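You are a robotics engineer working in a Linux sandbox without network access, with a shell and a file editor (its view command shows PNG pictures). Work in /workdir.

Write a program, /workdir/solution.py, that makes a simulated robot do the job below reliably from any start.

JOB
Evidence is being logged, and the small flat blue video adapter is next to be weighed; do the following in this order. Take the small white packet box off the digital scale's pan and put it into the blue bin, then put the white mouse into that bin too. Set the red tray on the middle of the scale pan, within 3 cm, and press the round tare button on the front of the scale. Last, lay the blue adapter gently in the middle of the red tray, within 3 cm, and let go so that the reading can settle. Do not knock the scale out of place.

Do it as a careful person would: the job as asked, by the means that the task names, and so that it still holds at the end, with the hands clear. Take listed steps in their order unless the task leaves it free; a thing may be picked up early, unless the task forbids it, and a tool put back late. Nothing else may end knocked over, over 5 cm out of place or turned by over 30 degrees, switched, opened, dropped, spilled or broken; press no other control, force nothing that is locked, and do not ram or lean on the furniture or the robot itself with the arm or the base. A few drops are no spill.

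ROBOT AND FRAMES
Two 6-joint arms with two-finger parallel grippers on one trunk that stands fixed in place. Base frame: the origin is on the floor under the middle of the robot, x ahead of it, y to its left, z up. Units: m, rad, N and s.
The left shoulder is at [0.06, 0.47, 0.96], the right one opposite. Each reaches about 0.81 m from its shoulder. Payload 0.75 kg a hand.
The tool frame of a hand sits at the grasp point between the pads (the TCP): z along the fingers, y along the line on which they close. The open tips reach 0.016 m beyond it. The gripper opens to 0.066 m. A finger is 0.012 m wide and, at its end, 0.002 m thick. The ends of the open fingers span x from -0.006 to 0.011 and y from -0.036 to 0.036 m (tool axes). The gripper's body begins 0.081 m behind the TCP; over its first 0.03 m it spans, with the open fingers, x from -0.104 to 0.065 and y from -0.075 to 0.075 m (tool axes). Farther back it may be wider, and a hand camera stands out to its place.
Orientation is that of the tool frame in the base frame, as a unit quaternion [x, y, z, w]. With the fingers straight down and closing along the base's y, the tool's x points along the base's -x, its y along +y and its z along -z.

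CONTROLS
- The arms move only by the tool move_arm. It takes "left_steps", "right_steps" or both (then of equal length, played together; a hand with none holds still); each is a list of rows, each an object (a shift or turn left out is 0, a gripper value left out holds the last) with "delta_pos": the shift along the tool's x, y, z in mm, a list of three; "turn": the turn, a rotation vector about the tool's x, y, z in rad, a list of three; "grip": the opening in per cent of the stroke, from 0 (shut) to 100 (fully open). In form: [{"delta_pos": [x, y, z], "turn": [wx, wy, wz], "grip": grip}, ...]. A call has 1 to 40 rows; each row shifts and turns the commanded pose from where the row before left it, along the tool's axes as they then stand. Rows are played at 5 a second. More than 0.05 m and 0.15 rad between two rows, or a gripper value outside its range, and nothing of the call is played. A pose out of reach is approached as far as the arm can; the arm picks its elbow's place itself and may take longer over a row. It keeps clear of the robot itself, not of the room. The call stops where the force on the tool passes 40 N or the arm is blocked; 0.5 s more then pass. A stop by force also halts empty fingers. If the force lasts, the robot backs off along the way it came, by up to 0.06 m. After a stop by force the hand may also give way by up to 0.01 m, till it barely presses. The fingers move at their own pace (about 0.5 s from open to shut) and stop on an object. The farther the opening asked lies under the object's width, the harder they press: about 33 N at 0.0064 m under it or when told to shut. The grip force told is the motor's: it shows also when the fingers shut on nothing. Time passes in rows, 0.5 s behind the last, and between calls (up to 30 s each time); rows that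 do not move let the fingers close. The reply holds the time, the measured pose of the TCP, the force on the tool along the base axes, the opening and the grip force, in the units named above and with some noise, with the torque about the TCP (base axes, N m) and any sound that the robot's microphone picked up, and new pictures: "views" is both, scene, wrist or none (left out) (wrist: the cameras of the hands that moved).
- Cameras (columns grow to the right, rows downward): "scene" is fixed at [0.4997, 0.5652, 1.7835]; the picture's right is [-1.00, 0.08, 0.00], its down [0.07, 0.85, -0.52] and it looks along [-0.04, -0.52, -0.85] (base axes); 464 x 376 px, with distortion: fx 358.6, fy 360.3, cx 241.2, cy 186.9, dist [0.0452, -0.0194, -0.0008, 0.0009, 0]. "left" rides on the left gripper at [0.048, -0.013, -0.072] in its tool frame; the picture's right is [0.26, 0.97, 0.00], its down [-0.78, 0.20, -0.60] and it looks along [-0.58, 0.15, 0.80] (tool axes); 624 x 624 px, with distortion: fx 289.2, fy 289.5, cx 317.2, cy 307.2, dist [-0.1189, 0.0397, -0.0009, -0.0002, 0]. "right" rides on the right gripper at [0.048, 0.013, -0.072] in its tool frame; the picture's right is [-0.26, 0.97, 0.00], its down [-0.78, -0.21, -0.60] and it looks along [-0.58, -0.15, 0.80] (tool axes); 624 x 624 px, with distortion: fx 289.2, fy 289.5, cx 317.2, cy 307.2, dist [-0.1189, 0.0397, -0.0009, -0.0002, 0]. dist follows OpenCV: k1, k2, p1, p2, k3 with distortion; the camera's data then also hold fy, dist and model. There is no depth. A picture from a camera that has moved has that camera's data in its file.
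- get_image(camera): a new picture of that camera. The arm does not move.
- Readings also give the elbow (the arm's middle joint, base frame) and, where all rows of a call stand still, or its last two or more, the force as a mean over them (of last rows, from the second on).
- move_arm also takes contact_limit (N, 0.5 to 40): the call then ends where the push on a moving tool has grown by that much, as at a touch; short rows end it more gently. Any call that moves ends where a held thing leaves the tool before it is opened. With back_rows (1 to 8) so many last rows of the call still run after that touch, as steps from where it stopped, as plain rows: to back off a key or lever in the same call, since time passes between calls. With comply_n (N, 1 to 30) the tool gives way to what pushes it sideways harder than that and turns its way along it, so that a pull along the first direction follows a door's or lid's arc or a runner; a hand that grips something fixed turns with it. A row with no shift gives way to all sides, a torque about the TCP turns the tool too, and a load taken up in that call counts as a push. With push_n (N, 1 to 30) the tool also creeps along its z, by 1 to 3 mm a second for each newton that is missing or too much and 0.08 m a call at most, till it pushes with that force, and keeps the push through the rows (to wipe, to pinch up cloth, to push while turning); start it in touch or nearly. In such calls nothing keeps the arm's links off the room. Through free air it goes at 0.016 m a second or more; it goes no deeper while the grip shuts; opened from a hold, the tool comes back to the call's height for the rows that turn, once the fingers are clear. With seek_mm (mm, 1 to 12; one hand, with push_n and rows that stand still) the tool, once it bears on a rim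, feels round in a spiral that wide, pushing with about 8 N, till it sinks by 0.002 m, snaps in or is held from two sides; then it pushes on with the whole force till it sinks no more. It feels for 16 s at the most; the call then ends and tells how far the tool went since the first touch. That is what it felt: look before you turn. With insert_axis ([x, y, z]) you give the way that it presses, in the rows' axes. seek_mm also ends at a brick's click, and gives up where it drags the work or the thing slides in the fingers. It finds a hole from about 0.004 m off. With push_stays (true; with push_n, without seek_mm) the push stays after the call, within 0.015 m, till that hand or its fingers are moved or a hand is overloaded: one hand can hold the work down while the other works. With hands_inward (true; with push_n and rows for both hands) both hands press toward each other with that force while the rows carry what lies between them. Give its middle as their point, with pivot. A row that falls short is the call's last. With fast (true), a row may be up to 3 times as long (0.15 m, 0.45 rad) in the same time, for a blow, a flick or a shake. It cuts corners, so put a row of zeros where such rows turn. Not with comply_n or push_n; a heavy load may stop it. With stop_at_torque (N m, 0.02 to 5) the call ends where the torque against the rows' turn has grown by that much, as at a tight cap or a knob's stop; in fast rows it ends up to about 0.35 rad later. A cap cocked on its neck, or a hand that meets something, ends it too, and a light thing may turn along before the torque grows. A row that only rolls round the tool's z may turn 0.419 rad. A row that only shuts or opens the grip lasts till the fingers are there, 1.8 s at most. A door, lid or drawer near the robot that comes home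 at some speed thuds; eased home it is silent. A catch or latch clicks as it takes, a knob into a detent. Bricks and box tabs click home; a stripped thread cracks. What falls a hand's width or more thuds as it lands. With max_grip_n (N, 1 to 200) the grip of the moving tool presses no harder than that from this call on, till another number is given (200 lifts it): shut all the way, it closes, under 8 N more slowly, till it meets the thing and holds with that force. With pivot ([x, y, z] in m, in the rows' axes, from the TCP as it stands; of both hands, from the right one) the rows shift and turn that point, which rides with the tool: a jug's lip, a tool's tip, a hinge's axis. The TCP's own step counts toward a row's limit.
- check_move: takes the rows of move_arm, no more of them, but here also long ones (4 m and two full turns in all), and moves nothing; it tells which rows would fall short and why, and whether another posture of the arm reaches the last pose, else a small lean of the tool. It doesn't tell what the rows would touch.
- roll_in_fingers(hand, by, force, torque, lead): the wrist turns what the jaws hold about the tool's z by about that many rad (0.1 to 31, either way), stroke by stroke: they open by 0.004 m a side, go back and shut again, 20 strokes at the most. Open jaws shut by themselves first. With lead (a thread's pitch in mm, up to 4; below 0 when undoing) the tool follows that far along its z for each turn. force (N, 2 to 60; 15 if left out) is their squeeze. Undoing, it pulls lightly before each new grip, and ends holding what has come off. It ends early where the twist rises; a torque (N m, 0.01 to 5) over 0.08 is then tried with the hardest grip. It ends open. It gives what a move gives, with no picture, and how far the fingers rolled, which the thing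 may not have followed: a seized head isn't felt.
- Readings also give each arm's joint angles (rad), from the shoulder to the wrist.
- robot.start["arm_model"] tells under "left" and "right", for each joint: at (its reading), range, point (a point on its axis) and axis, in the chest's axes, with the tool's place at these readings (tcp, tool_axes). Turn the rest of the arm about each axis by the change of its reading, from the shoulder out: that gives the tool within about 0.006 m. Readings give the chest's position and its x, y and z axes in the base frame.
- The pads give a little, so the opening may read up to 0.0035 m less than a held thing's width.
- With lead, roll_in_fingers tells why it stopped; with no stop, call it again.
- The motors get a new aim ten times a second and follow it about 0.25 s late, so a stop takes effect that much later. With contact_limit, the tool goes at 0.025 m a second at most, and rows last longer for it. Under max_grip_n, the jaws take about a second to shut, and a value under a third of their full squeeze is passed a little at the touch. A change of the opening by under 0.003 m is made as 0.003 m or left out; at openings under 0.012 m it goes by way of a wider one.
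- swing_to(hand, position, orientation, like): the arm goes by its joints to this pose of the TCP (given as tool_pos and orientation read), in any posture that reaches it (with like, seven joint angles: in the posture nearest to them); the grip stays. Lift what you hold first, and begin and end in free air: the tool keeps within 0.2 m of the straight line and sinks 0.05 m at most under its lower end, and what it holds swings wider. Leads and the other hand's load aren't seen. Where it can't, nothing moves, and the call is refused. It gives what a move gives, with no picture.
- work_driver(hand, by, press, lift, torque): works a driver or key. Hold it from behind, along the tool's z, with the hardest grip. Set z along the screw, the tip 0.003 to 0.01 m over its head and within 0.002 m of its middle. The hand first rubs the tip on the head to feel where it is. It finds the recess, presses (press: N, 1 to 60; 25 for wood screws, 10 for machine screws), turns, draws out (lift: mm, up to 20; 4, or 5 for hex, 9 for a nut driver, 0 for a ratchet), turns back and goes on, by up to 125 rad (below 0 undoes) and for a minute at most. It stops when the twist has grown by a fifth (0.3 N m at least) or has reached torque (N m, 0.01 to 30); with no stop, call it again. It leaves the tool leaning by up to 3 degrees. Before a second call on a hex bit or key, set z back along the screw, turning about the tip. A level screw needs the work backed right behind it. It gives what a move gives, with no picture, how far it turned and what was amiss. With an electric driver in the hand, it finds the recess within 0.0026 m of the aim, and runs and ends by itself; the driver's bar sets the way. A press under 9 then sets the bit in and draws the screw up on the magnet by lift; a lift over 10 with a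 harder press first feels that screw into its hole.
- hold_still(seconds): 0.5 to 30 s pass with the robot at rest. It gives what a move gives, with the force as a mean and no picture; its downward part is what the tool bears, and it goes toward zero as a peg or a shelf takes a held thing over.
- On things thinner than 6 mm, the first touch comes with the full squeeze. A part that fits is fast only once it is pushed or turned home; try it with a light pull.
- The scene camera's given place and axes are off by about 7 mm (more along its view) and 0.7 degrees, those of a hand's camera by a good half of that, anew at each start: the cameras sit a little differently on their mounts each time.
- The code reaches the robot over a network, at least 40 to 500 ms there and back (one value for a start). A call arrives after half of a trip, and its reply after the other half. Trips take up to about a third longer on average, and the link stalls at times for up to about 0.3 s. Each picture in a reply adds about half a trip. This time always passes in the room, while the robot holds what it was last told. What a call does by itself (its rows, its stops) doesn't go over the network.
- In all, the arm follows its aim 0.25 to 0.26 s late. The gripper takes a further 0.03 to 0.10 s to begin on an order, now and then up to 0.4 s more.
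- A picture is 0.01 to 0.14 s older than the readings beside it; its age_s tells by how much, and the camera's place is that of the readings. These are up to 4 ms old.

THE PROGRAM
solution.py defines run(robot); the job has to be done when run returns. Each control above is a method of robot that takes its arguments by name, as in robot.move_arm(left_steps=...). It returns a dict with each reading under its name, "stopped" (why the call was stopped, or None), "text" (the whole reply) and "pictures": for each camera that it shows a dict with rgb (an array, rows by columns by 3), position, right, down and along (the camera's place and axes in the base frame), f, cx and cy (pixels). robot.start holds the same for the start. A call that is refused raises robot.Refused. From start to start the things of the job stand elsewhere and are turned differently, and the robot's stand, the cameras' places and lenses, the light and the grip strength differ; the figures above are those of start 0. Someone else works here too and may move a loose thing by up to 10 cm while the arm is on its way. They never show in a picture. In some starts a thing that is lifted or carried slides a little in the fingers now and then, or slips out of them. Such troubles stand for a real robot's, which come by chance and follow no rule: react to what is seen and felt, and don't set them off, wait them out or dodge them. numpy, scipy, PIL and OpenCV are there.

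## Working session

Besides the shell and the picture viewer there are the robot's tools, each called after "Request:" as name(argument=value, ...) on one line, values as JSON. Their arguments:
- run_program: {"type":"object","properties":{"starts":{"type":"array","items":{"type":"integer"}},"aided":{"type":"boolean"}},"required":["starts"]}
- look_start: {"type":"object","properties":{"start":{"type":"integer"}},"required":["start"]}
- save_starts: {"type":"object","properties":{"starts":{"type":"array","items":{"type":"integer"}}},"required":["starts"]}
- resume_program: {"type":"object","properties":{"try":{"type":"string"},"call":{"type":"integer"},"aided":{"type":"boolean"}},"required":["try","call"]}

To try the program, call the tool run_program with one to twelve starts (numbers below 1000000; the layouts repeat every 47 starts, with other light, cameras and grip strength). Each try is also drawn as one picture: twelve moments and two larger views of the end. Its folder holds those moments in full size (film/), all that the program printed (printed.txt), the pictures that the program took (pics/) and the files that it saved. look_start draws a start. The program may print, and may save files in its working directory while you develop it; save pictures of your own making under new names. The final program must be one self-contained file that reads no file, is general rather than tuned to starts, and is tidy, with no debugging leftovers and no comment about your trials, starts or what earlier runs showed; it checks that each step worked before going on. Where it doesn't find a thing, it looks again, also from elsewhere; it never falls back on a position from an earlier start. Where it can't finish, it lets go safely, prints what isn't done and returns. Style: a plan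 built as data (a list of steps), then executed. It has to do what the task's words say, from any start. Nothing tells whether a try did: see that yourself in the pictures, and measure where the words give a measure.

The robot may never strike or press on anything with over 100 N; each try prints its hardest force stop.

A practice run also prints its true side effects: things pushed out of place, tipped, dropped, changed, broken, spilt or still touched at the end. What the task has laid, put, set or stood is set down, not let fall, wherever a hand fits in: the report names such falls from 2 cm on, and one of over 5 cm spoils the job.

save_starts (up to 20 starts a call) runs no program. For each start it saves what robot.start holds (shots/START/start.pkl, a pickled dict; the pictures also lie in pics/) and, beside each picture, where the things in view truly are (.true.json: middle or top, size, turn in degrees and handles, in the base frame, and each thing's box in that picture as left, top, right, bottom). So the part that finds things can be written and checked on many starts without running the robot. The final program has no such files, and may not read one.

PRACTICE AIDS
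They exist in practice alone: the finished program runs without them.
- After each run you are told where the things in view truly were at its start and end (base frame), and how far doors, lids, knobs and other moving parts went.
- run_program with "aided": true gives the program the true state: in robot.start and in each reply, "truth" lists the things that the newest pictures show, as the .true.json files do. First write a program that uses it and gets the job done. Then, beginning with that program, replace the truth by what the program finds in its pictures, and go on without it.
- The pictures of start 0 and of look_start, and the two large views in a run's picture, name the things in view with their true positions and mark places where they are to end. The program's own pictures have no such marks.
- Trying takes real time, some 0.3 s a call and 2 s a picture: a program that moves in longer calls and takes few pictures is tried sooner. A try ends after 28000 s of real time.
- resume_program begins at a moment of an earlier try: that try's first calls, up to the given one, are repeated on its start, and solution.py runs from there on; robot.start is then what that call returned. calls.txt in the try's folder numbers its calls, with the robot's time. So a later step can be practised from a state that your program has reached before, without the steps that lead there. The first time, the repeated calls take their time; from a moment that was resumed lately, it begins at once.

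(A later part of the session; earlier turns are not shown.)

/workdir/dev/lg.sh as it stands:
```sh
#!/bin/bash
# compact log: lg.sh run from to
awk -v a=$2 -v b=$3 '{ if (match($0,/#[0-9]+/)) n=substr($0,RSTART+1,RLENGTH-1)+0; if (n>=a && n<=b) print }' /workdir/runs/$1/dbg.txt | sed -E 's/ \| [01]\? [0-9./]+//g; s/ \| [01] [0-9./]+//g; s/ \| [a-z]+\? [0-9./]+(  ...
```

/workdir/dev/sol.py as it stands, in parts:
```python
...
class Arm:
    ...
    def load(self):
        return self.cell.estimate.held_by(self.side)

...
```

Request:
run_program(starts=[0,7,31,45], aided=true)

```text
start 0: the program ran to its end; ended at 544 s after 151 calls; force stops 0; side effects: none; picture: runs/012_start0/film.png
truly, at the start (base frame, m): screen wipes box middle [0.56, 0.09, 1.0], turned 180.0 degrees; parts bin middle [0.63, -0.12, 0.885], turned -180.0 degrees; mouse middle [0.414, -0.161, 0.857], turned -63.0 degrees; reject tray middle [0.486, -0.307, 0.852], turned -180.0 degrees; parcel scale pan top [0.56, 0.16, 0.945], turned -90.0 degrees; parcel scale tare button middle [0.396, 0.1, 0.904], slid to -0.0 (shut 0.0, open 0.002); video adapter middle [0.557, 0.387, 0.848], turned 149.0 degrees; parcel scale middle [0.54, 0.16, 1.05], turned -90.0 degrees
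truly, at the end (base frame, m): screen wipes box middle [0.664, -0.071, 0.899], turned -117.0 degrees; parts bin middle [0.63, -0.12, 0.885], turned -180.0 degrees; mouse middle [0.612, -0.153, 0.861], turned -89.0 degrees; reject tray middle [0.557, 0.155, 0.957], turned -118.0 degrees; parcel scale pan top [0.56, 0.16, 0.945], turned -90.0 degrees; parcel scale tare button middle [0.396, 0.1, 0.904], slid to -0.0 (shut 0.0, open 0.002); video adapter middle [0.557, 0.155, 0.956], turned -118.0 degrees; mouse middle [0.57, -0.55, 0.857], turned -95.0 degrees
truly, parts that move: parcel scale tare button slides from 0 (shut) to 2 (open) mm: -0 at the start, -0 to 2 on the way, -0 at the end; second near repair desk laptop lid turns from 0 (shut) to 130 (open) degrees: -0 at the start, -0 to -0 on the way, -0 at the end
put the mouse into the bin: the mouse is not where it was

start 7: the program ran to its end; ended at 391 s after 121 calls; force stops 0; side effects: none; picture: runs/012_start7/film.png
truly, at the start (base frame, m): screen wipes box middle [0.51, 0.04, 1.0], turned 180.0 degrees; parts bin middle [0.56, -0.179, 0.885], turned 94.0 degrees; mouse middle [0.372, -0.305, 0.857], turned -92.0 degrees; reject tray middle [0.435, -0.394, 0.852], turned 180.0 degrees; parcel scale pan top [0.51, 0.11, 0.945], turned -90.0 degrees; parcel scale tare button middle [0.346, 0.05, 0.904], slid to -0.0 (shut 0.0, open 0.002); video adapter middle [0.538, 0.392, 0.848], turned 94.0 degrees; note pad middle [0.45, 0.7, 0.87], turned -160.0 degrees; second near repair desk laptop lid middle [0.57, 0.67, 0.864], turned to -0.0 degrees (shut 0.0, open 130.0); laptop middle [0.57, 0.67, 0.849], turned -176.0 degrees; parcel scale middle [0.49, 0.11, 1.05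], turned -90.0 degrees; laptop power adapter middle [0.63, 0.66, 0.887], turned -172.0 degrees
truly, at the end (base frame, m): screen wipes box middle [0.625, -0.19, 0.899], turned -91.0 degrees; parts bin middle [0.56, -0.179, 0.885], turned 94.0 degrees; mouse middle [0.518, -0.172, 0.861], turned 65.0 degrees; reject tray middle [0.511, 0.113, 0.957], turned 118.0 degrees; parcel scale pan top [0.51, 0.11, 0.945], turned -90.0 degrees; parcel scale tare button middle [0.346, 0.05, 0.904], slid to -0.0 (shut 0.0, open 0.002); video adapter middle [0.511, 0.112, 0.956], turned 117.0 degrees; note pad middle [0.45, 0.7, 0.87], turned -160.0 degrees; mouse middle [0.52, -0.6, 0.857], turned -95.0 degrees; second near repair desk laptop lid middle [0.57, 0.67, 0.864], turned to -0.0 degrees (shut 0.0, open 130.0); laptop middle [0.57, 0.67, 0.849], turned -176.0 degrees; laptop power adapter middle [0.63, 0.66, 0.887], turned -172.0 degrees
truly, parts that move: parcel scale tare button slides from 0 (shut) to 2 (open) mm: -0 at the start, -0 to 2 on the way, -0 at the end; second near repair desk laptop lid turns from 0 (shut) to 130 (open) degrees: -0 at the start, -0 to -0 on the way, -0 at the end
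put the adapter into the tray: the adapter is not where it was

start 31: the program ran to its end; ended at 412 s after 121 calls; force stops 0; side effects: none; picture: runs/012_start31/film.png
truly, at the start (base frame, m): screen wipes box middle [0.51, 0.24, 1.0], turned 180.0 degrees; parts bin middle [0.604, -0.054, 0.885], turned 5.0 degrees; mouse middle [0.367, 0.065, 0.857], turned 144.0 degrees; reject tray middle [0.401, -0.104, 0.852], turned 180.0 degrees; parcel scale pan top [0.51, 0.31, 0.945], turned -90.0 degrees; parcel scale tare button middle [0.346, 0.25, 0.904], slid to -0.0 (shut 0.0, open 0.002); video adapter middle [0.534, 0.514, 0.848], turned -109.0 degrees; parcel scale middle [0.49, 0.31, 1.05], turned -90.0 degrees; tied power cable middle [0.64, -0.6, 1.199], turned -175.0 degrees; mouse middle [0.52, -0.4, 0.857], turned -95.0 degrees; desktop computer middle [0.675, -0.6, 1.015], turned -90.0 degrees
truly, at the end (base frame, m): screen wipes box middle [0.582, -0.019, 0.899], turned 111.0 degrees; parts bin middle [0.605, -0.055, 0.885], turned 5.0 degrees; mouse middle [0.62, -0.096, 0.861], turned 143.0 degrees; reject tray middle [0.516, 0.307, 0.957], turned 167.0 degrees; parcel scale pan top [0.51, 0.31, 0.945], turned -90.0 degrees; parcel scale tare button middle [0.346, 0.25, 0.904], slid to -0.0 (shut 0.0, open 0.002); video adapter middle [0.52, 0.303, 0.956], turned 161.0 degrees; parcel scale middle [0.49, 0.31, 1.05], turned -90.0 degrees; mouse middle [0.52, -0.4, 0.857], turned -95.0 degrees; tied power cable middle [0.64, -0.6, 1.199], turned -175.0 degrees; desktop computer middle [0.675, -0.6, 1.015], turned -90.0 degrees
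truly, parts that move: parcel scale tare button slides from 0 (shut) to 2 (open) mm: -0 at the start, -0 to 2 on the way, -0 at the end; second near repair desk laptop lid turns from 0 (shut) to 130 (open) degrees: -0 at the start, -0 to -0 on the way, -0 at the end
put the adapter into the tray: the adapter is not where it was

start 45: the program ran to its end; ended at 824 s after 275 calls; force stops 8, the hardest at 49 N; side effects: reject tray was dropped, not set down; picture: runs/012_start45/film.png
truly, at the start (base frame, m): screen wipes box middle [0.56, 0.19, 1.0], turned 180.0 degrees; parts bin middle [0.639, -0.016, 0.885], turned -100.0 degrees; mouse middle [0.389, 0.013, 0.857], turned -10.0 degrees; reject tray middle [0.484, -0.255, 0.852], turned 180.0 degrees; parcel scale pan top [0.56, 0.26, 0.945], turned -90.0 degrees; parcel scale tare button middle [0.397, 0.2, 0.904], slid to -0.0 (shut 0.0, open 0.002); video adapter middle [0.466, 0.465, 0.848], turned -165.0 degrees; parcel scale middle [0.54, 0.26, 1.05], turned -90.0 degrees
truly, at the end (base frame, m): screen wipes box middle [0.643, -0.05, 0.899], turned 144.0 degrees; parts bin middle [0.639, -0.016, 0.885], turned -100.0 degrees; mouse middle [0.611, 0.034, 0.861], turned -80.0 degrees; reject tray middle [0.131, -0.159, 0.086], turned 41.0 degrees; parcel scale pan top [0.56, 0.26, 0.945], turned -90.0 degrees; parcel scale tare button middle [0.397, 0.2, 0.904], slid to -0.0 (shut 0.0, open 0.002); video adapter middle [0.466, 0.465, 0.848], turned -165.0 degrees; mouse middle [0.57, -0.45, 0.857], turned -95.0 degrees; parcel scale middle [0.54, 0.26, 1.05], turned -90.0 degrees
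truly, parts that move: parcel scale tare button slides from 0 (shut) to 2 (open) mm: -0 at the start, -0 to -0 on the way, -0 at the end
put the mouse into the bin: the mouse is not where it was
put the tray on the scale: the fingers missed the tray
find the things: the right arm was stopped
find the things: the tray is nowhere to be seen
find the things: the tray is nowhere to be seen
find the things: the right arm was stopped
find the things: the right arm was stopped
find the things: the right arm was stopped
find the things: the right arm was stopped
not done: find the things; put the tray on the scale; press the tare button; put the adapter into the tray
```

```bash
cd /workdir; grep -n "missed the tray" runs/012_start45/dbg.txt; grep -E "^plan|SETBACK" runs/012_start45/dbg.txt | cut -c1-140 | head -14; bash dev/lg.sh 012_start45 62 100 200
```

```text
85:SETBACK the fingers missed the tray
plan l:box>bin r:mouse>bin cost 40.3 tilt 54 target [0.673 0.024 0.853] lean 7 18.9s
plan l:box>scale r:box>bin r:mouse>bin cost 36.0 tilt 36 target [0.501 0.159 0.945] lean 2 43.3s
plan l:box>bin r:mouse>bin cost 24.2 tilt 90 target [ 0.647 -0.047  0.847] lean 3 16.4s
plan r:mouse>bin cost 18.0 tilt 24 target [0.604 0.031 0.869] lean 30 8.0s
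plan l:mouse>bin cost 26.9 tilt 20 target [0.604 0.015 0.876] lean 30 9.1s
SETBACK the mouse is not where it was
plan r:mouse>bin cost 13.6 tilt 39 target [0.612 0.032 0.863] lean 16 8.5s
plan l:mouse>bin cost 32.0 tilt 25 target [0.601 0.015 0.867] lean 26 7.9s
plan r:mouse>bin cost 10.7 tilt 90 target [0.612 0.032 0.862] lean 15 6.0s
plan r:tray>scale l:tray>scale cost 11.0 tilt 53 target [0.516 0.199 0.949] lean 3 7.9s
SETBACK the fingers missed the tray
SETBACK the right arm was stopped
SETBACK the tray is nowhere to be seen
SETBACK the tray is nowhere to be seen
#62 look right ['mouse'] 1.3s | box 1.00/0.7 (3 -2 0 y-1) | bin 0.96/0.4 (4 -3 -0 y1) | mou 1.00/0.3 (4 -2 1 y2)
plan r:tray>scale l:tray>scale cost 11.0 tilt 53 target [0.516 0.199 0.949] lean 3 7.9s
 #64 t301 r n17 to [ 0.373 -0.218 0.902] err [-1.3 0.8 1. ] 0.8 F[2.1,2.0,6.1] w31.7
#65 look right ['tray'] 1.1s | bin 1.00/0.3 (3 -3 0 y1) | tra 0.79/0.8 (1 -3 0 y-0)
 #66 t304 r n1 to [ 0.372 -0.22 0.902] err [-1. -1. -2.4] 0.8 F[2.9,0.0,-1.6] w31.7
 #67 t306 r n3 to [ 0.396 -0.22 0.884] err [ 0. -0. 2.] 0.5 F[-9.4,-7.8,4.3] w31.7
#68 look right ['tray'] 1.6s | bin 1.00/0.2 (3 -2 0 y1) | tra 0.83/0.8 (1 -4 0 y-1)
 #69 t310 r n1 to [ 0.402 -0.22 0.88 ] err [0.9 1.1 0.5] 0.5 F[-9.0,-8.9,4.1] w31.7
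 #70 t313 r n7 to [ 0.424 -0.22 0.863] err [2.7 3.6 8.9] 1.6 F[-9.7,-7.0,11.9] w32.0
 #71 t314 r n1 to [ 0.424 -0.22 0.863] err [3.1 3.5 8.6] 1.6 F[-3.8,2.6,20.4] w31.7
 #72 t316 r n1 to [ 0.424 -0.22 0.863] err [3.1 3.5 8.5] 1.6 F[1.4,11.8,27.2] w31.5
 #73 t317 r n1 to [ 0.424 -0.22 0.863] err [3.1 3.2 8.4] 1.5 F[2.0,6.2,28.8] w30.9
 #74 grip 0 -> 16.4 force 20.0
 #75 grip 32 -> 31.2 force 0.0
 #76 t327 r n7 to [ 0.376 -0.22 0.911] err [-10. -12. -32.7] 6.0 F[8.5,10.5,-7.8] w32.2
SETBACK the fingers missed the tray
 #77 text ['heard: thud']
 #77 t331 r n10 to [ 0.451 -0.2 1.081] err [ -4.3 11.2 -20.3] 2.7 F[-20.2,-14.5,-11.1] w66.0
 #78 t332 r n1 to [ 0.451 -0.2 1.081] err [-1.2 5.1 -3.4] 1.6 F[-6.8,-3.8,-10.1] w66.0
#79 look right ['tray'] 1.4s | bin 1.00/0.5 (3 -2 0 y0) | tra! 0.00/1.0 (354 -100 766 y-42 t0/90) | mou 0.96/0.2 (5 -3 1 y5)
 #80 t338 r n8 to [ 0.454 -0.178 1.063] err [-0.3 3.2 -8.2] 1.2 F[-18.4,-17.9,-11.8] w66.0
#81 look right ['tray'] 1.3s | box 1.00/0.3 (2 -3 -0 y0) | bin 1.00/0.2 (3 -2 0 y0) | tra! 0.00/1.0 (354 -100 766 y-42 t0/90) | mou 1.00/0.3 (5 -2 1 y5)
 #82 t344 r n16 to [ 0.442 -0.373 1.1 ] err [ 0.7 0.6 -0.8] 0.2 F[3.6,2.1,-5.6] w66.0
#83 look right ['tray'] 1.8s | sca 0.99/0.5 (4 1 -0 y-0) | box 0.99/0.5 (2 -2 0 y0) | bin 1.00/0.7 (3 -1 -0 y0) | tra! 0.00/1.0 (354 -99 766 y-42 t0/90) | mou 0.96/0.3 (4 -1 1 y5)
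#84 look scene ['tray'] 1.1s | sca 0.99/1.0 (3 1 0 y-0) | box 1.00/0.8 (4 -2 0 y-0) | bin 0.64/0.5 (4 -1 -0 y-0) | ada 1.00/1.0 (3 3 -0 y-1)
 #85 t352 r n6 to [ 0.31 -0.38 1.12] err [-1.3 -0.5 -1.5] 0.6 F[11.5,1.7,6.7] w66.0
 #86 t355 l n9 to [0.407 0.364 1.089] err [-0.1 -0.3 0.5] 1.0 F[-15.2,4.8,-11.4] w66.0
#87 look left ['tray'] 0.6s | sca 0.99/0.3 (3 1 -0 y-0) | ada 0.94/0.9 (4 3 -0 y-1)
#88 look scene ['tray'] 1.0s | sca 0.99/0.9 (3 1 -0 y-0) | box 1.00/0.8 (4 -2 0 y-0) | bin 0.69/0.4 (5 -1 -0 y-0) | ada 1.00/1.0 (3 3 -0 y-1)
 #89 t361 l n6 to [0.547 0.377 1.081] err [-1.3 -1.6 0.1] 0.6 F[-25.2,4.3,-14.3] w66.0
#90 look left ['tray'] 0.6s | ada 0.91/0.8 (4 4 -0 y-1)
#91 look scene ['tray'] 1.2s | sca 0.99/0.9 (3 1 -0 y-0) | box 1.00/0.2 (3 -2 0 y-0) | ada 1.00/1.0 (3 4 0 y-1)
 #92 t368 l n11 to [0.3 0.48 1.12] err [ 0.1 5. -4. ] 0.8 F[10.9,0.4,8.9] w66.0
 #93 t371 r n10 to [ 0.376 -0.147 1.12 ] err [-2.6 3. -1.4] 0.4 F[-14.7,-17.0,-15.2] w66.0
#94 look right ['tray'] 0.7s | box 0.99/0.7 (3 -1 -0 y-0) | bin 1.00/0.8 (4 -1 -0 y-0) | mou 1.00/0.8 (5 0 1 y4)
#95 look scene ['tray'] 0.9s | sca 0.99/1.0 (3 1 -0 y-0) | box 1.00/0.8 (3 -1 0 y-0) | bin 0.63/0.5 (5 -1 -0 y-0) | ada 1.00/1.0 (3 4 -0 y-1)
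 #96 t377 r n7 to [ 0.524 -0.218 1.06 ] err [1.5 1.7 1. ] 0.4 F[-2.3,-0.7,2.3] w66.0
#97 look right ['tray'] 0.6s | box 1.00/0.6 (3 -1 0 y-0) | bin 0.99/0.7 (4 -0 -0 y-0)
#98 look scene ['tray'] 0.8s | sca 0.99/1.0 (3 1 -0 y-0) | box 1.00/0.8 (3 -1 0 y-0) | bin 0.63/0.5 (5 -0 -0 y-0) | ada 1.00/1.0 (3 3 -0 y-1)
 #99 t384 r n11 to [ 0.31 -0.38 1.12] err [-2.1 -0.4 -1. ] 0.4 F[10.9,4.6,7.2] w66.0
 #100 t388 l n18 to [0.38 0.139 1.092] err [-4.8 -0.7 6.3] 2.1 F[-16.2,16.7,-15.3] w66.0
```

```bash
cd /workdir; python3 - <<'E'
import pickle,numpy as np,cv2
C=pickle.load(open(f'/workdir/runs/012_start45/calls.pkl','rb'))
for i in range(67,79):
    k,kw,rep=C[i]
    print(i,k,rep.get('t'),[(t['centre'],t['yaw'],t['tilt']) for t in rep.get('truth') or [] if t['name']=='reject tray'],rep.get('right_tool_pos'),rep.get('right_gripper_width'))
ims=[cv2.imread(f) for f in ['runs/012_start45/v065.jpg','runs/012_start45/v068.jpg']]
cv2.imwrite('dev/m1.png',np.hstack(ims))
E
```

```text
67 move_arm 306.1 [([0.484, -0.255, 0.852], 180.0, 0)] [0.3919, -0.2106, 0.8878] 0.0317
68 get_image None [([0.484, -0.255, 0.852], 180.0, 0)] None None
69 move_arm 310.0 [([0.484, -0.255, 0.852], 180.0, 0)] [0.3988, -0.2097, 0.882] 0.0317
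70 move_arm 312.6 [([0.498, -0.253, 0.852], -180.0, 0)] [0.4229, -0.207, 0.8733] 0.032
71 move_arm 314.1 [([0.498, -0.253, 0.852], -180.0, 0)] [0.4233, -0.2071, 0.873] 0.0317
72 move_arm 315.5 [([0.498, -0.253, 0.852], -180.0, 0)] [0.4233, -0.2071, 0.8729] 0.0315
73 move_arm 316.9 [([0.498, -0.253, 0.852], -180.0, 0)] [0.4233, -0.2074, 0.8728] 0.0309
74 move_arm 323.1 [([0.498, -0.25, 0.852], 179.0, 0)] [0.4243, -0.2111, 0.8727] 0.0164
75 move_arm 324.7 [([0.498, -0.256, 0.852], 179.0, 0)] [0.4239, -0.2101, 0.873] 0.0312
76 move_arm 327.3 [([0.335, -0.304, 0.462], -18.0, 93)] [0.363, -0.2229, 0.8798] 0.0322
77 move_arm 330.8 [([0.131, -0.159, 0.086], 41.0, 90)] [0.4473, -0.1852, 1.062] 0.066
78 move_arm 332.2 [([0.131, -0.159, 0.086], 41.0, 90)] [0.4504, -0.1914, 1.079] 0.066
```

View /workdir/dev/m1.png

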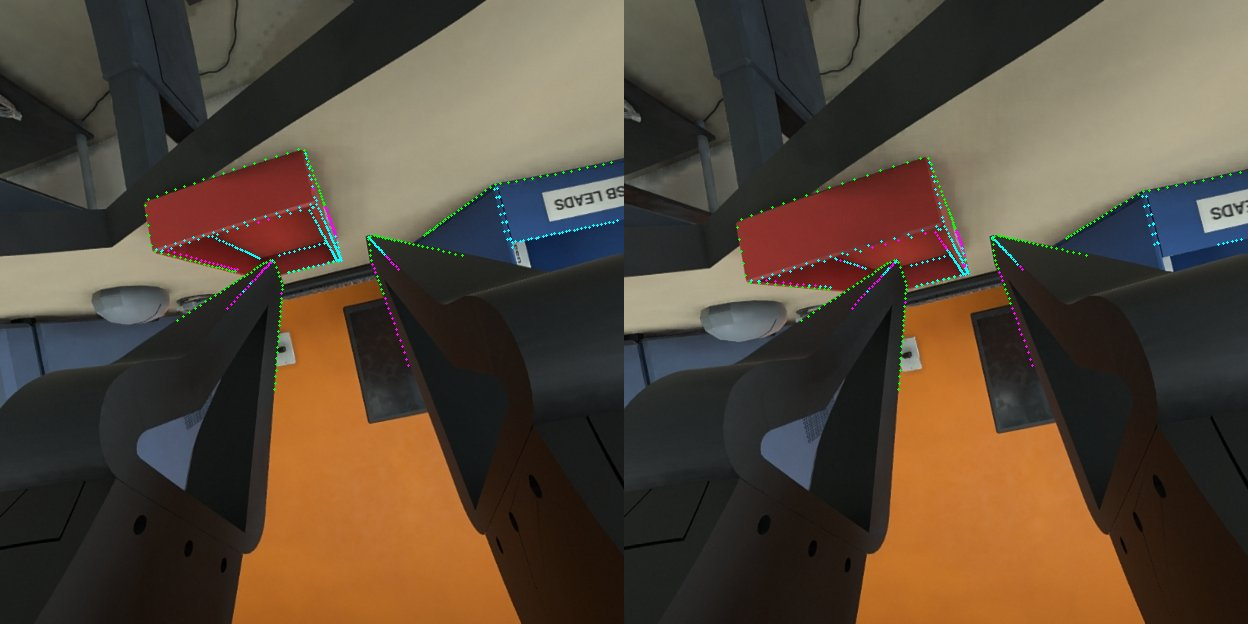

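```bash
cd /workdir; bash dev/lg.sh 012_start45 100 280 150 | grep -B3 -A1 -E "STOP|arm was stopped" | grep -v look | head -40; python3 - <<'E'
import json,glob,collections
import numpy as np
S=collections.defaultdict(list)
for s in range(47):
    T={}
    for f in glob.glob(f'/workdir/shots/{s}/pics/*.true.json'):
        for t in json.load(open(f))['things']:
            if 'foot_top_z' in t: T[t['name']+str(round(t['centre'][1],1) if t['name']=='mouse' else '')]=t
    pan=T['parcel scale']['centre']
    for n,t in T.items(): S[t['name']].append(t['centre'][:2]+[t['foot_top_z'][1]]+t['size'][:2])
for n,v in S.items():
    v=np.array(v);print(n,len(v),'x',v[:,0].min(),v[:,0].max(),'y',v[:,1].min(),v[:,1].max(),'top',v[:,2].max(),'size',v[0,3:])
E
```

```text
 #107 t407 r n8 to [ 0.373 -0.548 1.068] err [ 1.9 -1.9 0.7] 0.3 F[-11.9,4.7,-9.4] w66.0
 #110 STOP ['stopped in row 6 (right hand): the force on the tool passed its limit at 48 N 
SETBACK the right arm was stopped
--
 #190 t612 r n8 to [ 0.378 -0.506 1.122] err [1.5 0.7 4. ] 1.7 F[-13.5,3.0,-12.1] w66.0
 #193 STOP ['stopped in row 7 (right hand): the force on the tool passed its limit at 42 N 
SETBACK the right arm was stopped
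--
 #217 t681 r n6 to [ 0.337 -0.508 1.091] err [ 1.8 -1.5 2.4] 1.0 F[-9.7,4.4,-10.2] w66.0
 #220 STOP ['stopped in row 8 (right hand): the force on the tool passed its limit at 40 N 
SETBACK the right arm was stopped
--
 #244 t748 r n9 to [ 0.397 -0.515 1.133] err [4.3 0.4 3.8] 1.3 F[-15.1,2.9,-13.0] w66.0
 #247 STOP ['stopped in row 6 (right hand): the force on the tool passed its limit at 41 N 
SETBACK the right arm was stopped
--
 #271 t814 r n10 to [ 0.362 -0.473 1.124] err [-0.4 2.5 1.6] 1.4 F[-12.5,1.2,-11.9] w66.0
 #274 STOP ['stopped in row 7 (right hand): the force on the tool passed its limit at 49 N 
SETBACK the right arm was stopped
 #275 t823 r n8 to [ 0.31 -0.38 1.12] err [-3.6 -7.6 -1.8] 2.7 F[10.0,0.6,10.2] w66.0
screen wipes box 47 x 0.51 0.56 y -0.06 0.24 top 1.055 size [0.075 0.05 ]
parts bin 47 x 0.522 0.686 y -0.335 -0.016 top 0.93 size [0.17 0.21]
mouse 50 x 0.328 0.52 y -0.5 0.065 top 0.875 size [0.062 0.108]
reject tray 47 x 0.395 0.488 y -0.513 -0.104 top 0.865 size [0.16 0.08]
video adapter 47 x 0.389 0.56 y 0.298 0.531 top 0.856 size [0.04  0.052]
parcel scale 47 x 0.49 0.54 y 0.01 0.31 top 1.26 size [0.32 0.36]
note pad 24 x 0.45 0.5 y 0.6 0.75 top 0.873 size [0.076 0.076]
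laptop 23 x 0.57 0.57 y 0.57 0.72 top 0.858 size [0.38 0.25]
laptop power adapter 19 x 0.63 0.63 y 0.56 0.66 top 0.907 size [0.12 0.06]
tied power cable 2 x 0.64 0.64 y -0.7 -0.6 top 1.209 size [0.128 0.086]
desktop computer 1 x 0.675 0.675 y -0.6 -0.6 top 1.19 size [0.17 0.44]
```

View /workdir/runs/012_start45/film.png

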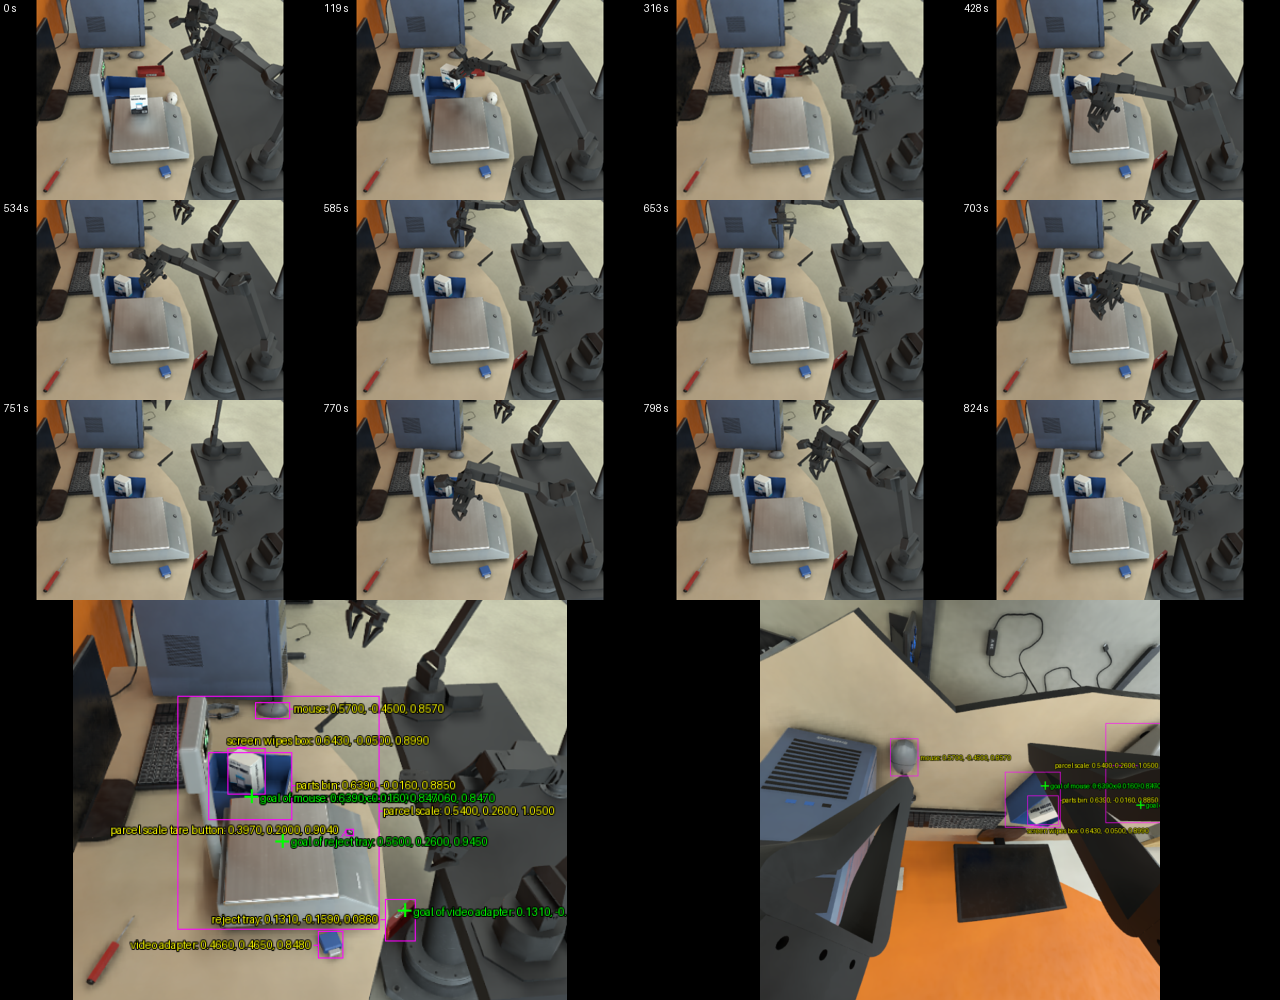

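```bash
cd /workdir; wc -l dev/src/*.py; cat dev/src/a_*.py dev/src/b_*.py dev/src/c_*.py
```

```text
  150 dev/src/a_geometry.py
   70 dev/src/b_things.py
  101 dev/src/c_arms.py
  128 dev/src/d_pictures.py
  165 dev/src/e_estimate.py
   89 dev/src/f_search.py
  212 dev/src/g_planning.py
  198 dev/src/h_motion.py
  206 dev/src/i_cell.py
  269 dev/src/j_steps.py
 1588 total
"""Clear the scale, tare it with the red tray on it, and lay the blue adapter in the tray.

The things are found by matching the edges of their models in the pictures. The same matches tell
where the hands truly are, so each grasp and each setting down is aimed by what was last seen.
"""
import contextlib
import copy
import functools
import itertools
from collections import Counter
from dataclasses import dataclass, replace

import cv2
import numpy as np
from scipy.spatial import ConvexHull
from scipy.spatial.transform import Rotation

UP = np.array([0.0, 0.0, 1.0])
DEGREE = np.pi / 180
RANDOM = np.random.default_rng(0)


# ---------------------------------------------------------------- geometry

def turn(vector):
    """Rotation matrices for rotation vectors of any leading shape."""
    vector = np.asarray(vector, float)
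    return Rotation.from_rotvec(vector.reshape(-1, 3)).as_matrix().reshape(vector.shape[:-1] + (3, 3))


def about(axis, angle):
    return turn(np.asarray(angle, float)[..., None] * np.eye(3)[axis])


def rotvec(matrix):
    return Rotation.from_matrix(matrix.reshape(-1, 3, 3)).as_rotvec().reshape(matrix.shape[:-1])


def frame(position=(0, 0, 0), rotation=np.eye(3)):
    """Homogeneous poses; positions and rotations broadcast against each other."""
    position = np.asarray(position, float)
    pose = np.zeros(np.broadcast_shapes(position.shape[:-1], rotation.shape[:-2]) + (4, 4))
    pose[..., :3, :3], pose[..., :3, 3], pose[..., 3, 3] = rotation, position, 1
    return pose


def inv(pose):
    return np.linalg.inv(pose)


def apply(pose, points):
    return np.asarray(points, float) @ np.swapaxes(pose[..., :3, :3], -1, -2) + pose[..., None, :3, 3]


def shift(pose, way):
    return frame(pose[..., :3, 3] + way, pose[..., :3, :3])


def nudge(pose, twist):
    """The pose shifted by twist[:3] and turned about its own origin by twist[3:], in base axes."""
    return frame(pose[..., :3, 3] + twist[..., :3], turn(twist[..., 3:]) @ pose[..., :3, :3])


def gap(pose, goal):
    """The twist that nudges a pose onto the goal."""
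    rotation = goal[..., :3, :3] @ np.swapaxes(pose[..., :3, :3], -1, -2)
    return np.concatenate([goal[..., :3, 3] - pose[..., :3, 3], rotvec(rotation)], -1)


def length(vectors):
    return np.linalg.norm(vectors, axis=-1)


def near(pose, other, distance, angle):
    twist = gap(pose, other)
    return length(twist[:3]) < distance and length(twist[3:]) < angle


def unit(vectors):
    return vectors / (length(vectors)[..., None] + 1e-12)


def block(x, y, z):
    return np.array(list(itertools.product(x, y, z)), float)


def ring(radius, count):
    angle = (np.arange(count) + 0.5) * 2 * np.pi / count
    return radius * np.c_[np.cos(angle), np.sin(angle), np.zeros(count)]


class Shape:
    """A body of convex parts, with points along its edges to be matched in pictures.

    The parts have the named colour, the plain parts have none that is of use.
    """

    def __init__(self, parts=(), colour=None, plain_parts=(), step=0.005, lowest_edge=-1.0):
        self.colour = colour
        self.tinted_parts = np.array([True] * len(parts) + [False] * len(plain_parts))
        self.corners = np.vstack([*parts, *plain_parts])
        self.low, self.high = self.corners.min(0), self.corners.max(0)
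        self.middle = (self.low + self.high) / 2
        self.planes, edges = [], []
        for part, tinted in zip([*parts, *plain_parts], self.tinted_parts):
            hull = ConvexHull(part)
            self.planes.append(np.unique(hull.equations.round(7), axis=0))
            for face, neighbours in enumerate(hull.neighbors):
                for corner, other in enumerate(neighbours):
                    flatness = hull.equations[face, :3] @ hull.equations[other, :3]
                    if other < face or flatness > 0.9999:
                        continue
                    start, end = part[np.delete(hull.simplices[face], corner)]
                    count = max(1, round(length(end - start) / step))
                    edges += [(point, unit(end - start), flatness < 0.6, tinted)
                              for point in start + np.outer((np.arange(count) + 0.5) / count, end - start)
                              if point[2] > lowest_edge]
        self.points, self.tangents, self.creases, self.tinted = map(np.array, zip(*edges))

    def hits(self, pose, targets, shrink=0.0, reach=1.0):
        """For each part, which sight lines from the origin to the targets pass through it."""
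        origin = inv(pose)[:3, 3]
        lines = (targets @ pose[:3, :3]).T
        hits = []
        for planes in self.planes:
            slope = planes[:, :3] @ lines + 1e-12
            crossing = -(planes[:, :3] @ origin + planes[:, 3] + shrink)[:, None] / slope
            hits.append(np.where(slope < 0, crossing, 0).max(0) < np.where(slope > 0, crossing, reach).min(0))
        return np.array(hits)

    def distance(self, pose, points, limit=0.08):
        """Distance of points from the body, up to the limit; a little low beside corners, negative inside."""
        local = apply(inv(pose), points)
        close = (np.abs(local - self.middle) < (self.high - self.low) / 2 + limit).all(-1)
        flat, apart = local[close].T.astype(np.float32), np.full(close.shape, limit)
        apart[close] = np.min([(planes[:, :3] @ flat + planes[:, 3:]).max(0, initial=-1)
                               for planes in map(np.float32, self.planes)], axis=0)
        return apart

    def edges(self, pose):
        """Edge points seen from the origin, the way out across each, and which are outline, and coloured."""
        points = apply(pose, self.points)
        across = unit(np.cross(points, self.tangents @ pose[:3, :3].T))
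        alike = self.tinted_parts[:, None] | ~self.tinted
        left, right = ((self.hits(pose, points + side * 2e-5 * across, reach=9.0) & alike).any(0) for side in (-1, 1))
        outline = left != right
        across[right & outline] *= -1
        keep = outline | self.creases
        keep[keep] = ~self.hits(pose, points[keep], shrink=0.0003).any(0)
        return points[keep], across[keep], outline[keep], (outline & self.tinted)[keep]


# ---------------------------------------------------------------- the things of the job
# Each thing has its origin on the surface under it; the scale's lies under the middle of its pan.

DESK_TOP = 0.84
PAN_HALF, PAN_TOP = np.array([0.113, 0.159]), 0.105
BIN_HALF, BIN_HEIGHT, BIN_FLOOR, BIN_WALL = np.array([0.085, 0.105]), 0.09, 0.004, 0.003
TRAY_HALF, TRAY_HEIGHT, TRAY_FLOOR, TRAY_WALL = np.array([0.08, 0.04]), 0.025, 0.006, 0.004
BUTTON = frame([-0.164, -0.06, 0.066], about(1, -np.arcsin(0.51)))
DISPLAY = frame([0.13, 0.0, 0.372])


def open_box(half, height, floor, wall, front_height):
    (a, b), c = half, half - wall
    return [block((-a, -c[0]), (-b, b), (0, height)), block((c[0], a), (-b, b), (0, height)),
            block((-c[0], c[0]), (c[1], b), (0, height)), block((-c[0], c[0]), (-b, -c[1]), (0, front_height)),
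            block((-c[0], c[0]), (-c[1], c[1]), (0, floor))]


def scale_parts():
    profile = [(-0.201, 0.011), (-0.201, 0.04), (-0.118, 0.088), (0.13, 0.088), (0.13, 0.011)]
    return [np.array([(x, y, z) for x, z in profile for y in (-0.1475, 0.1475)]),
            block((-0.1, 0.05), (-0.08, 0.08), (0, 0.011)),
            block((-PAN_HALF[0], PAN_HALF[0]), (-PAN_HALF[1], PAN_HALF[1]), (PAN_TOP - 0.006, PAN_TOP - 0.001)),
            np.vstack([ring(0.0125, 12) + (0.144, 0, z) for z in (0.05, 0.322)]),
            block((0.13, 0.158), (-0.0895, 0.0895), (0.3215, 0.422)),
            apply(BUTTON, np.vstack([ring(0.01, 12) + z * UP for z in (-0.003, 0.001)]))]


def mouse_dome():
    points = [(0.0307 * np.sin(a) * u * (1 - 0.075 * np.cos(a)), 0.0528 * np.cos(a) - 0.0007,
               max(0.0, 0.0074 + 0.029 * np.sin(a) * v))
              for a in np.linspace(0, np.pi, 11) for u, v, _ in ring(1, 14)]
    return np.unique(np.round(points, 6), axis=0)


def adapter_body():
    return np.vstack([block((-a, a), (-b, b), heights) for a, b, heights in (
        (0.02, 0.017, (0.003, 0.013)), (0.017, 0.02, (0.003, 0.013)), (0.017, 0.017, (0, 0.016)))])


SHAPES = {
    "scale": Shape(plain_parts=scale_parts(), step=0.008),
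    "bin": Shape(open_box(BIN_HALF, BIN_HEIGHT, BIN_FLOOR, BIN_WALL, 0.048), "blue", step=0.007),
    "tray": Shape(open_box(TRAY_HALF, TRAY_HEIGHT, TRAY_FLOOR, TRAY_WALL, TRAY_HEIGHT), "red"),
    "box": Shape(plain_parts=[block((-0.0375, 0.0375), (-0.025, 0.025), (0, 0.11))]),
    "mouse": Shape([mouse_dome()], "white", step=0.005),
    "adapter": Shape([adapter_body()], "blue", [block((-0.011, 0.011), (-0.032, -0.02), (0.005, 0.011))], 0.003),
}

# What things can be set on: its height over the owner's origin and its half size.
SURFACES = {"scale": (PAN_TOP, PAN_HALF), "bin": (BIN_FLOOR, BIN_HALF - BIN_WALL),
            "tray": (TRAY_FLOOR, TRAY_HALF - TRAY_WALL)}

# The ways a thing can rest, if more than upright, and the turns to try when looking for it.
RESTS = {"box": [np.eye(3), about(1, np.pi / 2), about(0, np.pi / 2)]}
TURNS = {"scale": 0.7, "tray": np.pi / 2, "box": np.pi / 2}


def resting(name, rotation, spot):
    """The pose of a thing so turned that has its middle over the spot and its lowest point level with it."""
    shape = SHAPES[name]
    offset = rotation @ shape.middle
    offset[..., 2] = (rotation[..., 2, :] @ shape.corners.T).min(-1)
    return frame(spot - offset, rotation)


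def middle(name, pose):
    return pose[..., :3, :3] @ SHAPES[name].middle + pose[..., :3, 3]


# ---------------------------------------------------------------- the arms

SHOULDERS = {"left": np.array([0.06, 0.47, 0.96]), "right": np.array([0.06, -0.47, 0.96])}
UPPER_ARM, FOREARM, HAND = 0.3059, 0.3, 0.1997
REACH = 0.597
FULL_OPENING, TIP = 0.066, 0.016
DOWN = np.diag([-1.0, 1.0, -1.0])


def other_side(side):
    return "left" if side == "right" else "right"


def elbow_of(side, joints):
    return SHOULDERS[side] + (about(2, joints[..., 0]) @ about(1, joints[..., 1]))[..., 2] * UPPER_ARM


def wrist_of(tool):
    return tool[..., :3, 3] - HAND * tool[..., :3, 2]


def tool_of(side, joints):
    swing, lift, bend, twist, flex, roll = np.moveaxis(joints, -1, 0)
    forearm = about(2, swing) @ about(1, lift + bend)
    hand = forearm @ about(2, twist) @ about(1, flex) @ about(2, roll)
    return frame(elbow_of(side, joints) + forearm[..., 2] * FOREARM + hand[..., 2] * HAND, hand)


def joints_of(side, tool):
    """Joint angles, elbow up, for a pose of the tool."""
    x, y, z = np.moveaxis(wrist_of(tool) - SHOULDERS[side], -1, 0)
    bend = np.arccos(np.clip((x * x + y * y + z * z - UPPER_ARM ** 2 - FOREARM ** 2) / (2 * UPPER_ARM * FOREARM), -1, 1))
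    swing = np.arctan2(y, x)
    lift = np.arctan2(np.hypot(x, y), z) - np.arctan2(FOREARM * np.sin(bend), UPPER_ARM + FOREARM * np.cos(bend))
    hand = about(1, -lift - bend) @ about(2, -swing) @ tool[..., :3, :3]
    return np.stack([swing, lift, bend, np.arctan2(hand[..., 1, 2], hand[..., 0, 2]),
                     np.arccos(np.clip(hand[..., 2, 2], -1, 1)), np.arctan2(hand[..., 2, 1], -hand[..., 2, 0])], -1)


def overreach(side, tool):
    return length(wrist_of(tool) - SHOULDERS[side]) - REACH


def within_reach(side, tool, stretch=0.0):
    """The pose, drawn level towards the shoulder if the arm is too short for it."""
    arm = wrist_of(tool) - SHOULDERS[side]
    level = arm * (1, 1, 0)
    excess = length(level) - np.sqrt(np.maximum((REACH + stretch) ** 2 - arm[..., 2] ** 2, 0.01))
    return shift(tool, -np.maximum(excess, 0)[..., None] * unit(level))


def pointing(heading, tilt):
    """The tool tilted from straight down towards the heading, with its camera on the underside."""
    return about(2, heading) @ about(1, -np.asarray(tilt)) @ DOWN


def wedge(*sections):
    return np.array([(x * half, y, z) for half, inner, outer, z in sections for x in (-1, 1) for y in (inner, outer)])


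FINGER = Shape([wedge((0.0051, 0.0009, 0.0028, 0.017), (0.0167, 0.0033, 0.018, -0.03))], "dark",
               [wedge((0.0167, 0.0033, 0.018, -0.03), (0.022, 0.003, 0.03, -0.045), (0.028, 0.003, 0.03, -0.08))],
               step=0.002, lowest_edge=-0.025)


def finger_places(opening):
    return [frame([0, side * opening / 2, 0], about(2, np.pi * (side < 0))) for side in (-1, 1)]


def rods(*ends):
    """Balls (x, y, z, radius) strung between pairs of end balls."""
    return np.vstack([np.linspace(start, end, 1 + int(np.ceil(length(np.subtract(start, end)) / (start[3] + end[3]))))
                      for start, end in ends])


FINGER_BALLS = rods(*(pair for x in (-1, 1) for pair in (
    ((0.004 * x, 0.002, 0.0135, 0.0025), (0.011 * x, 0.011, -0.03, 0.007)),
    ((0.013 * x, 0.017, -0.047, 0.012), (0.017 * x, 0.016, -0.07, 0.013)))))
BODY_BALLS = rods(((0.024, -0.063, -0.093, 0.013), (0.024, 0.063, -0.093, 0.013)),
                  ((-0.024, -0.063, -0.093, 0.013), (-0.024, 0.063, -0.093, 0.013)),
                  ((0, -0.056, -0.103, 0.022), (0, 0.056, -0.103, 0.022)),
                  ((0.053, -0.014, -0.082, 0.016), (0.053, 0.014, -0.082, 0.016)),
                  ((-0.07, 0, -0.12, 0.032), (-0.098, 0, -0.122, 0.034)),
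                  ((0, 0, -0.135, 0.048), (0, 0, -0.21, 0.048)))


def hand_balls(opening):
    """Balls that fill the hand, in the tool frame: the fingers first, then the body."""
    finger = FINGER_BALLS + (0, opening / 2, 0, 0)
    return np.vstack([finger, finger * (1, -1, 1, 1), BODY_BALLS])


def arm_balls(side, tool, opening):
    """Balls that fill the whole arm, in the base frame."""
    hand = hand_balls(opening)
    wrist, elbow, shoulder = (np.append(point, 0.04) for point in (
        wrist_of(tool), elbow_of(side, joints_of(side, tool)), SHOULDERS[side]))
    return np.vstack([np.c_[apply(tool, hand[:, :3]), hand[:, 3] + 0.008],
                      np.linspace(wrist, elbow, 8), np.linspace(elbow, shoulder, 8)])
```

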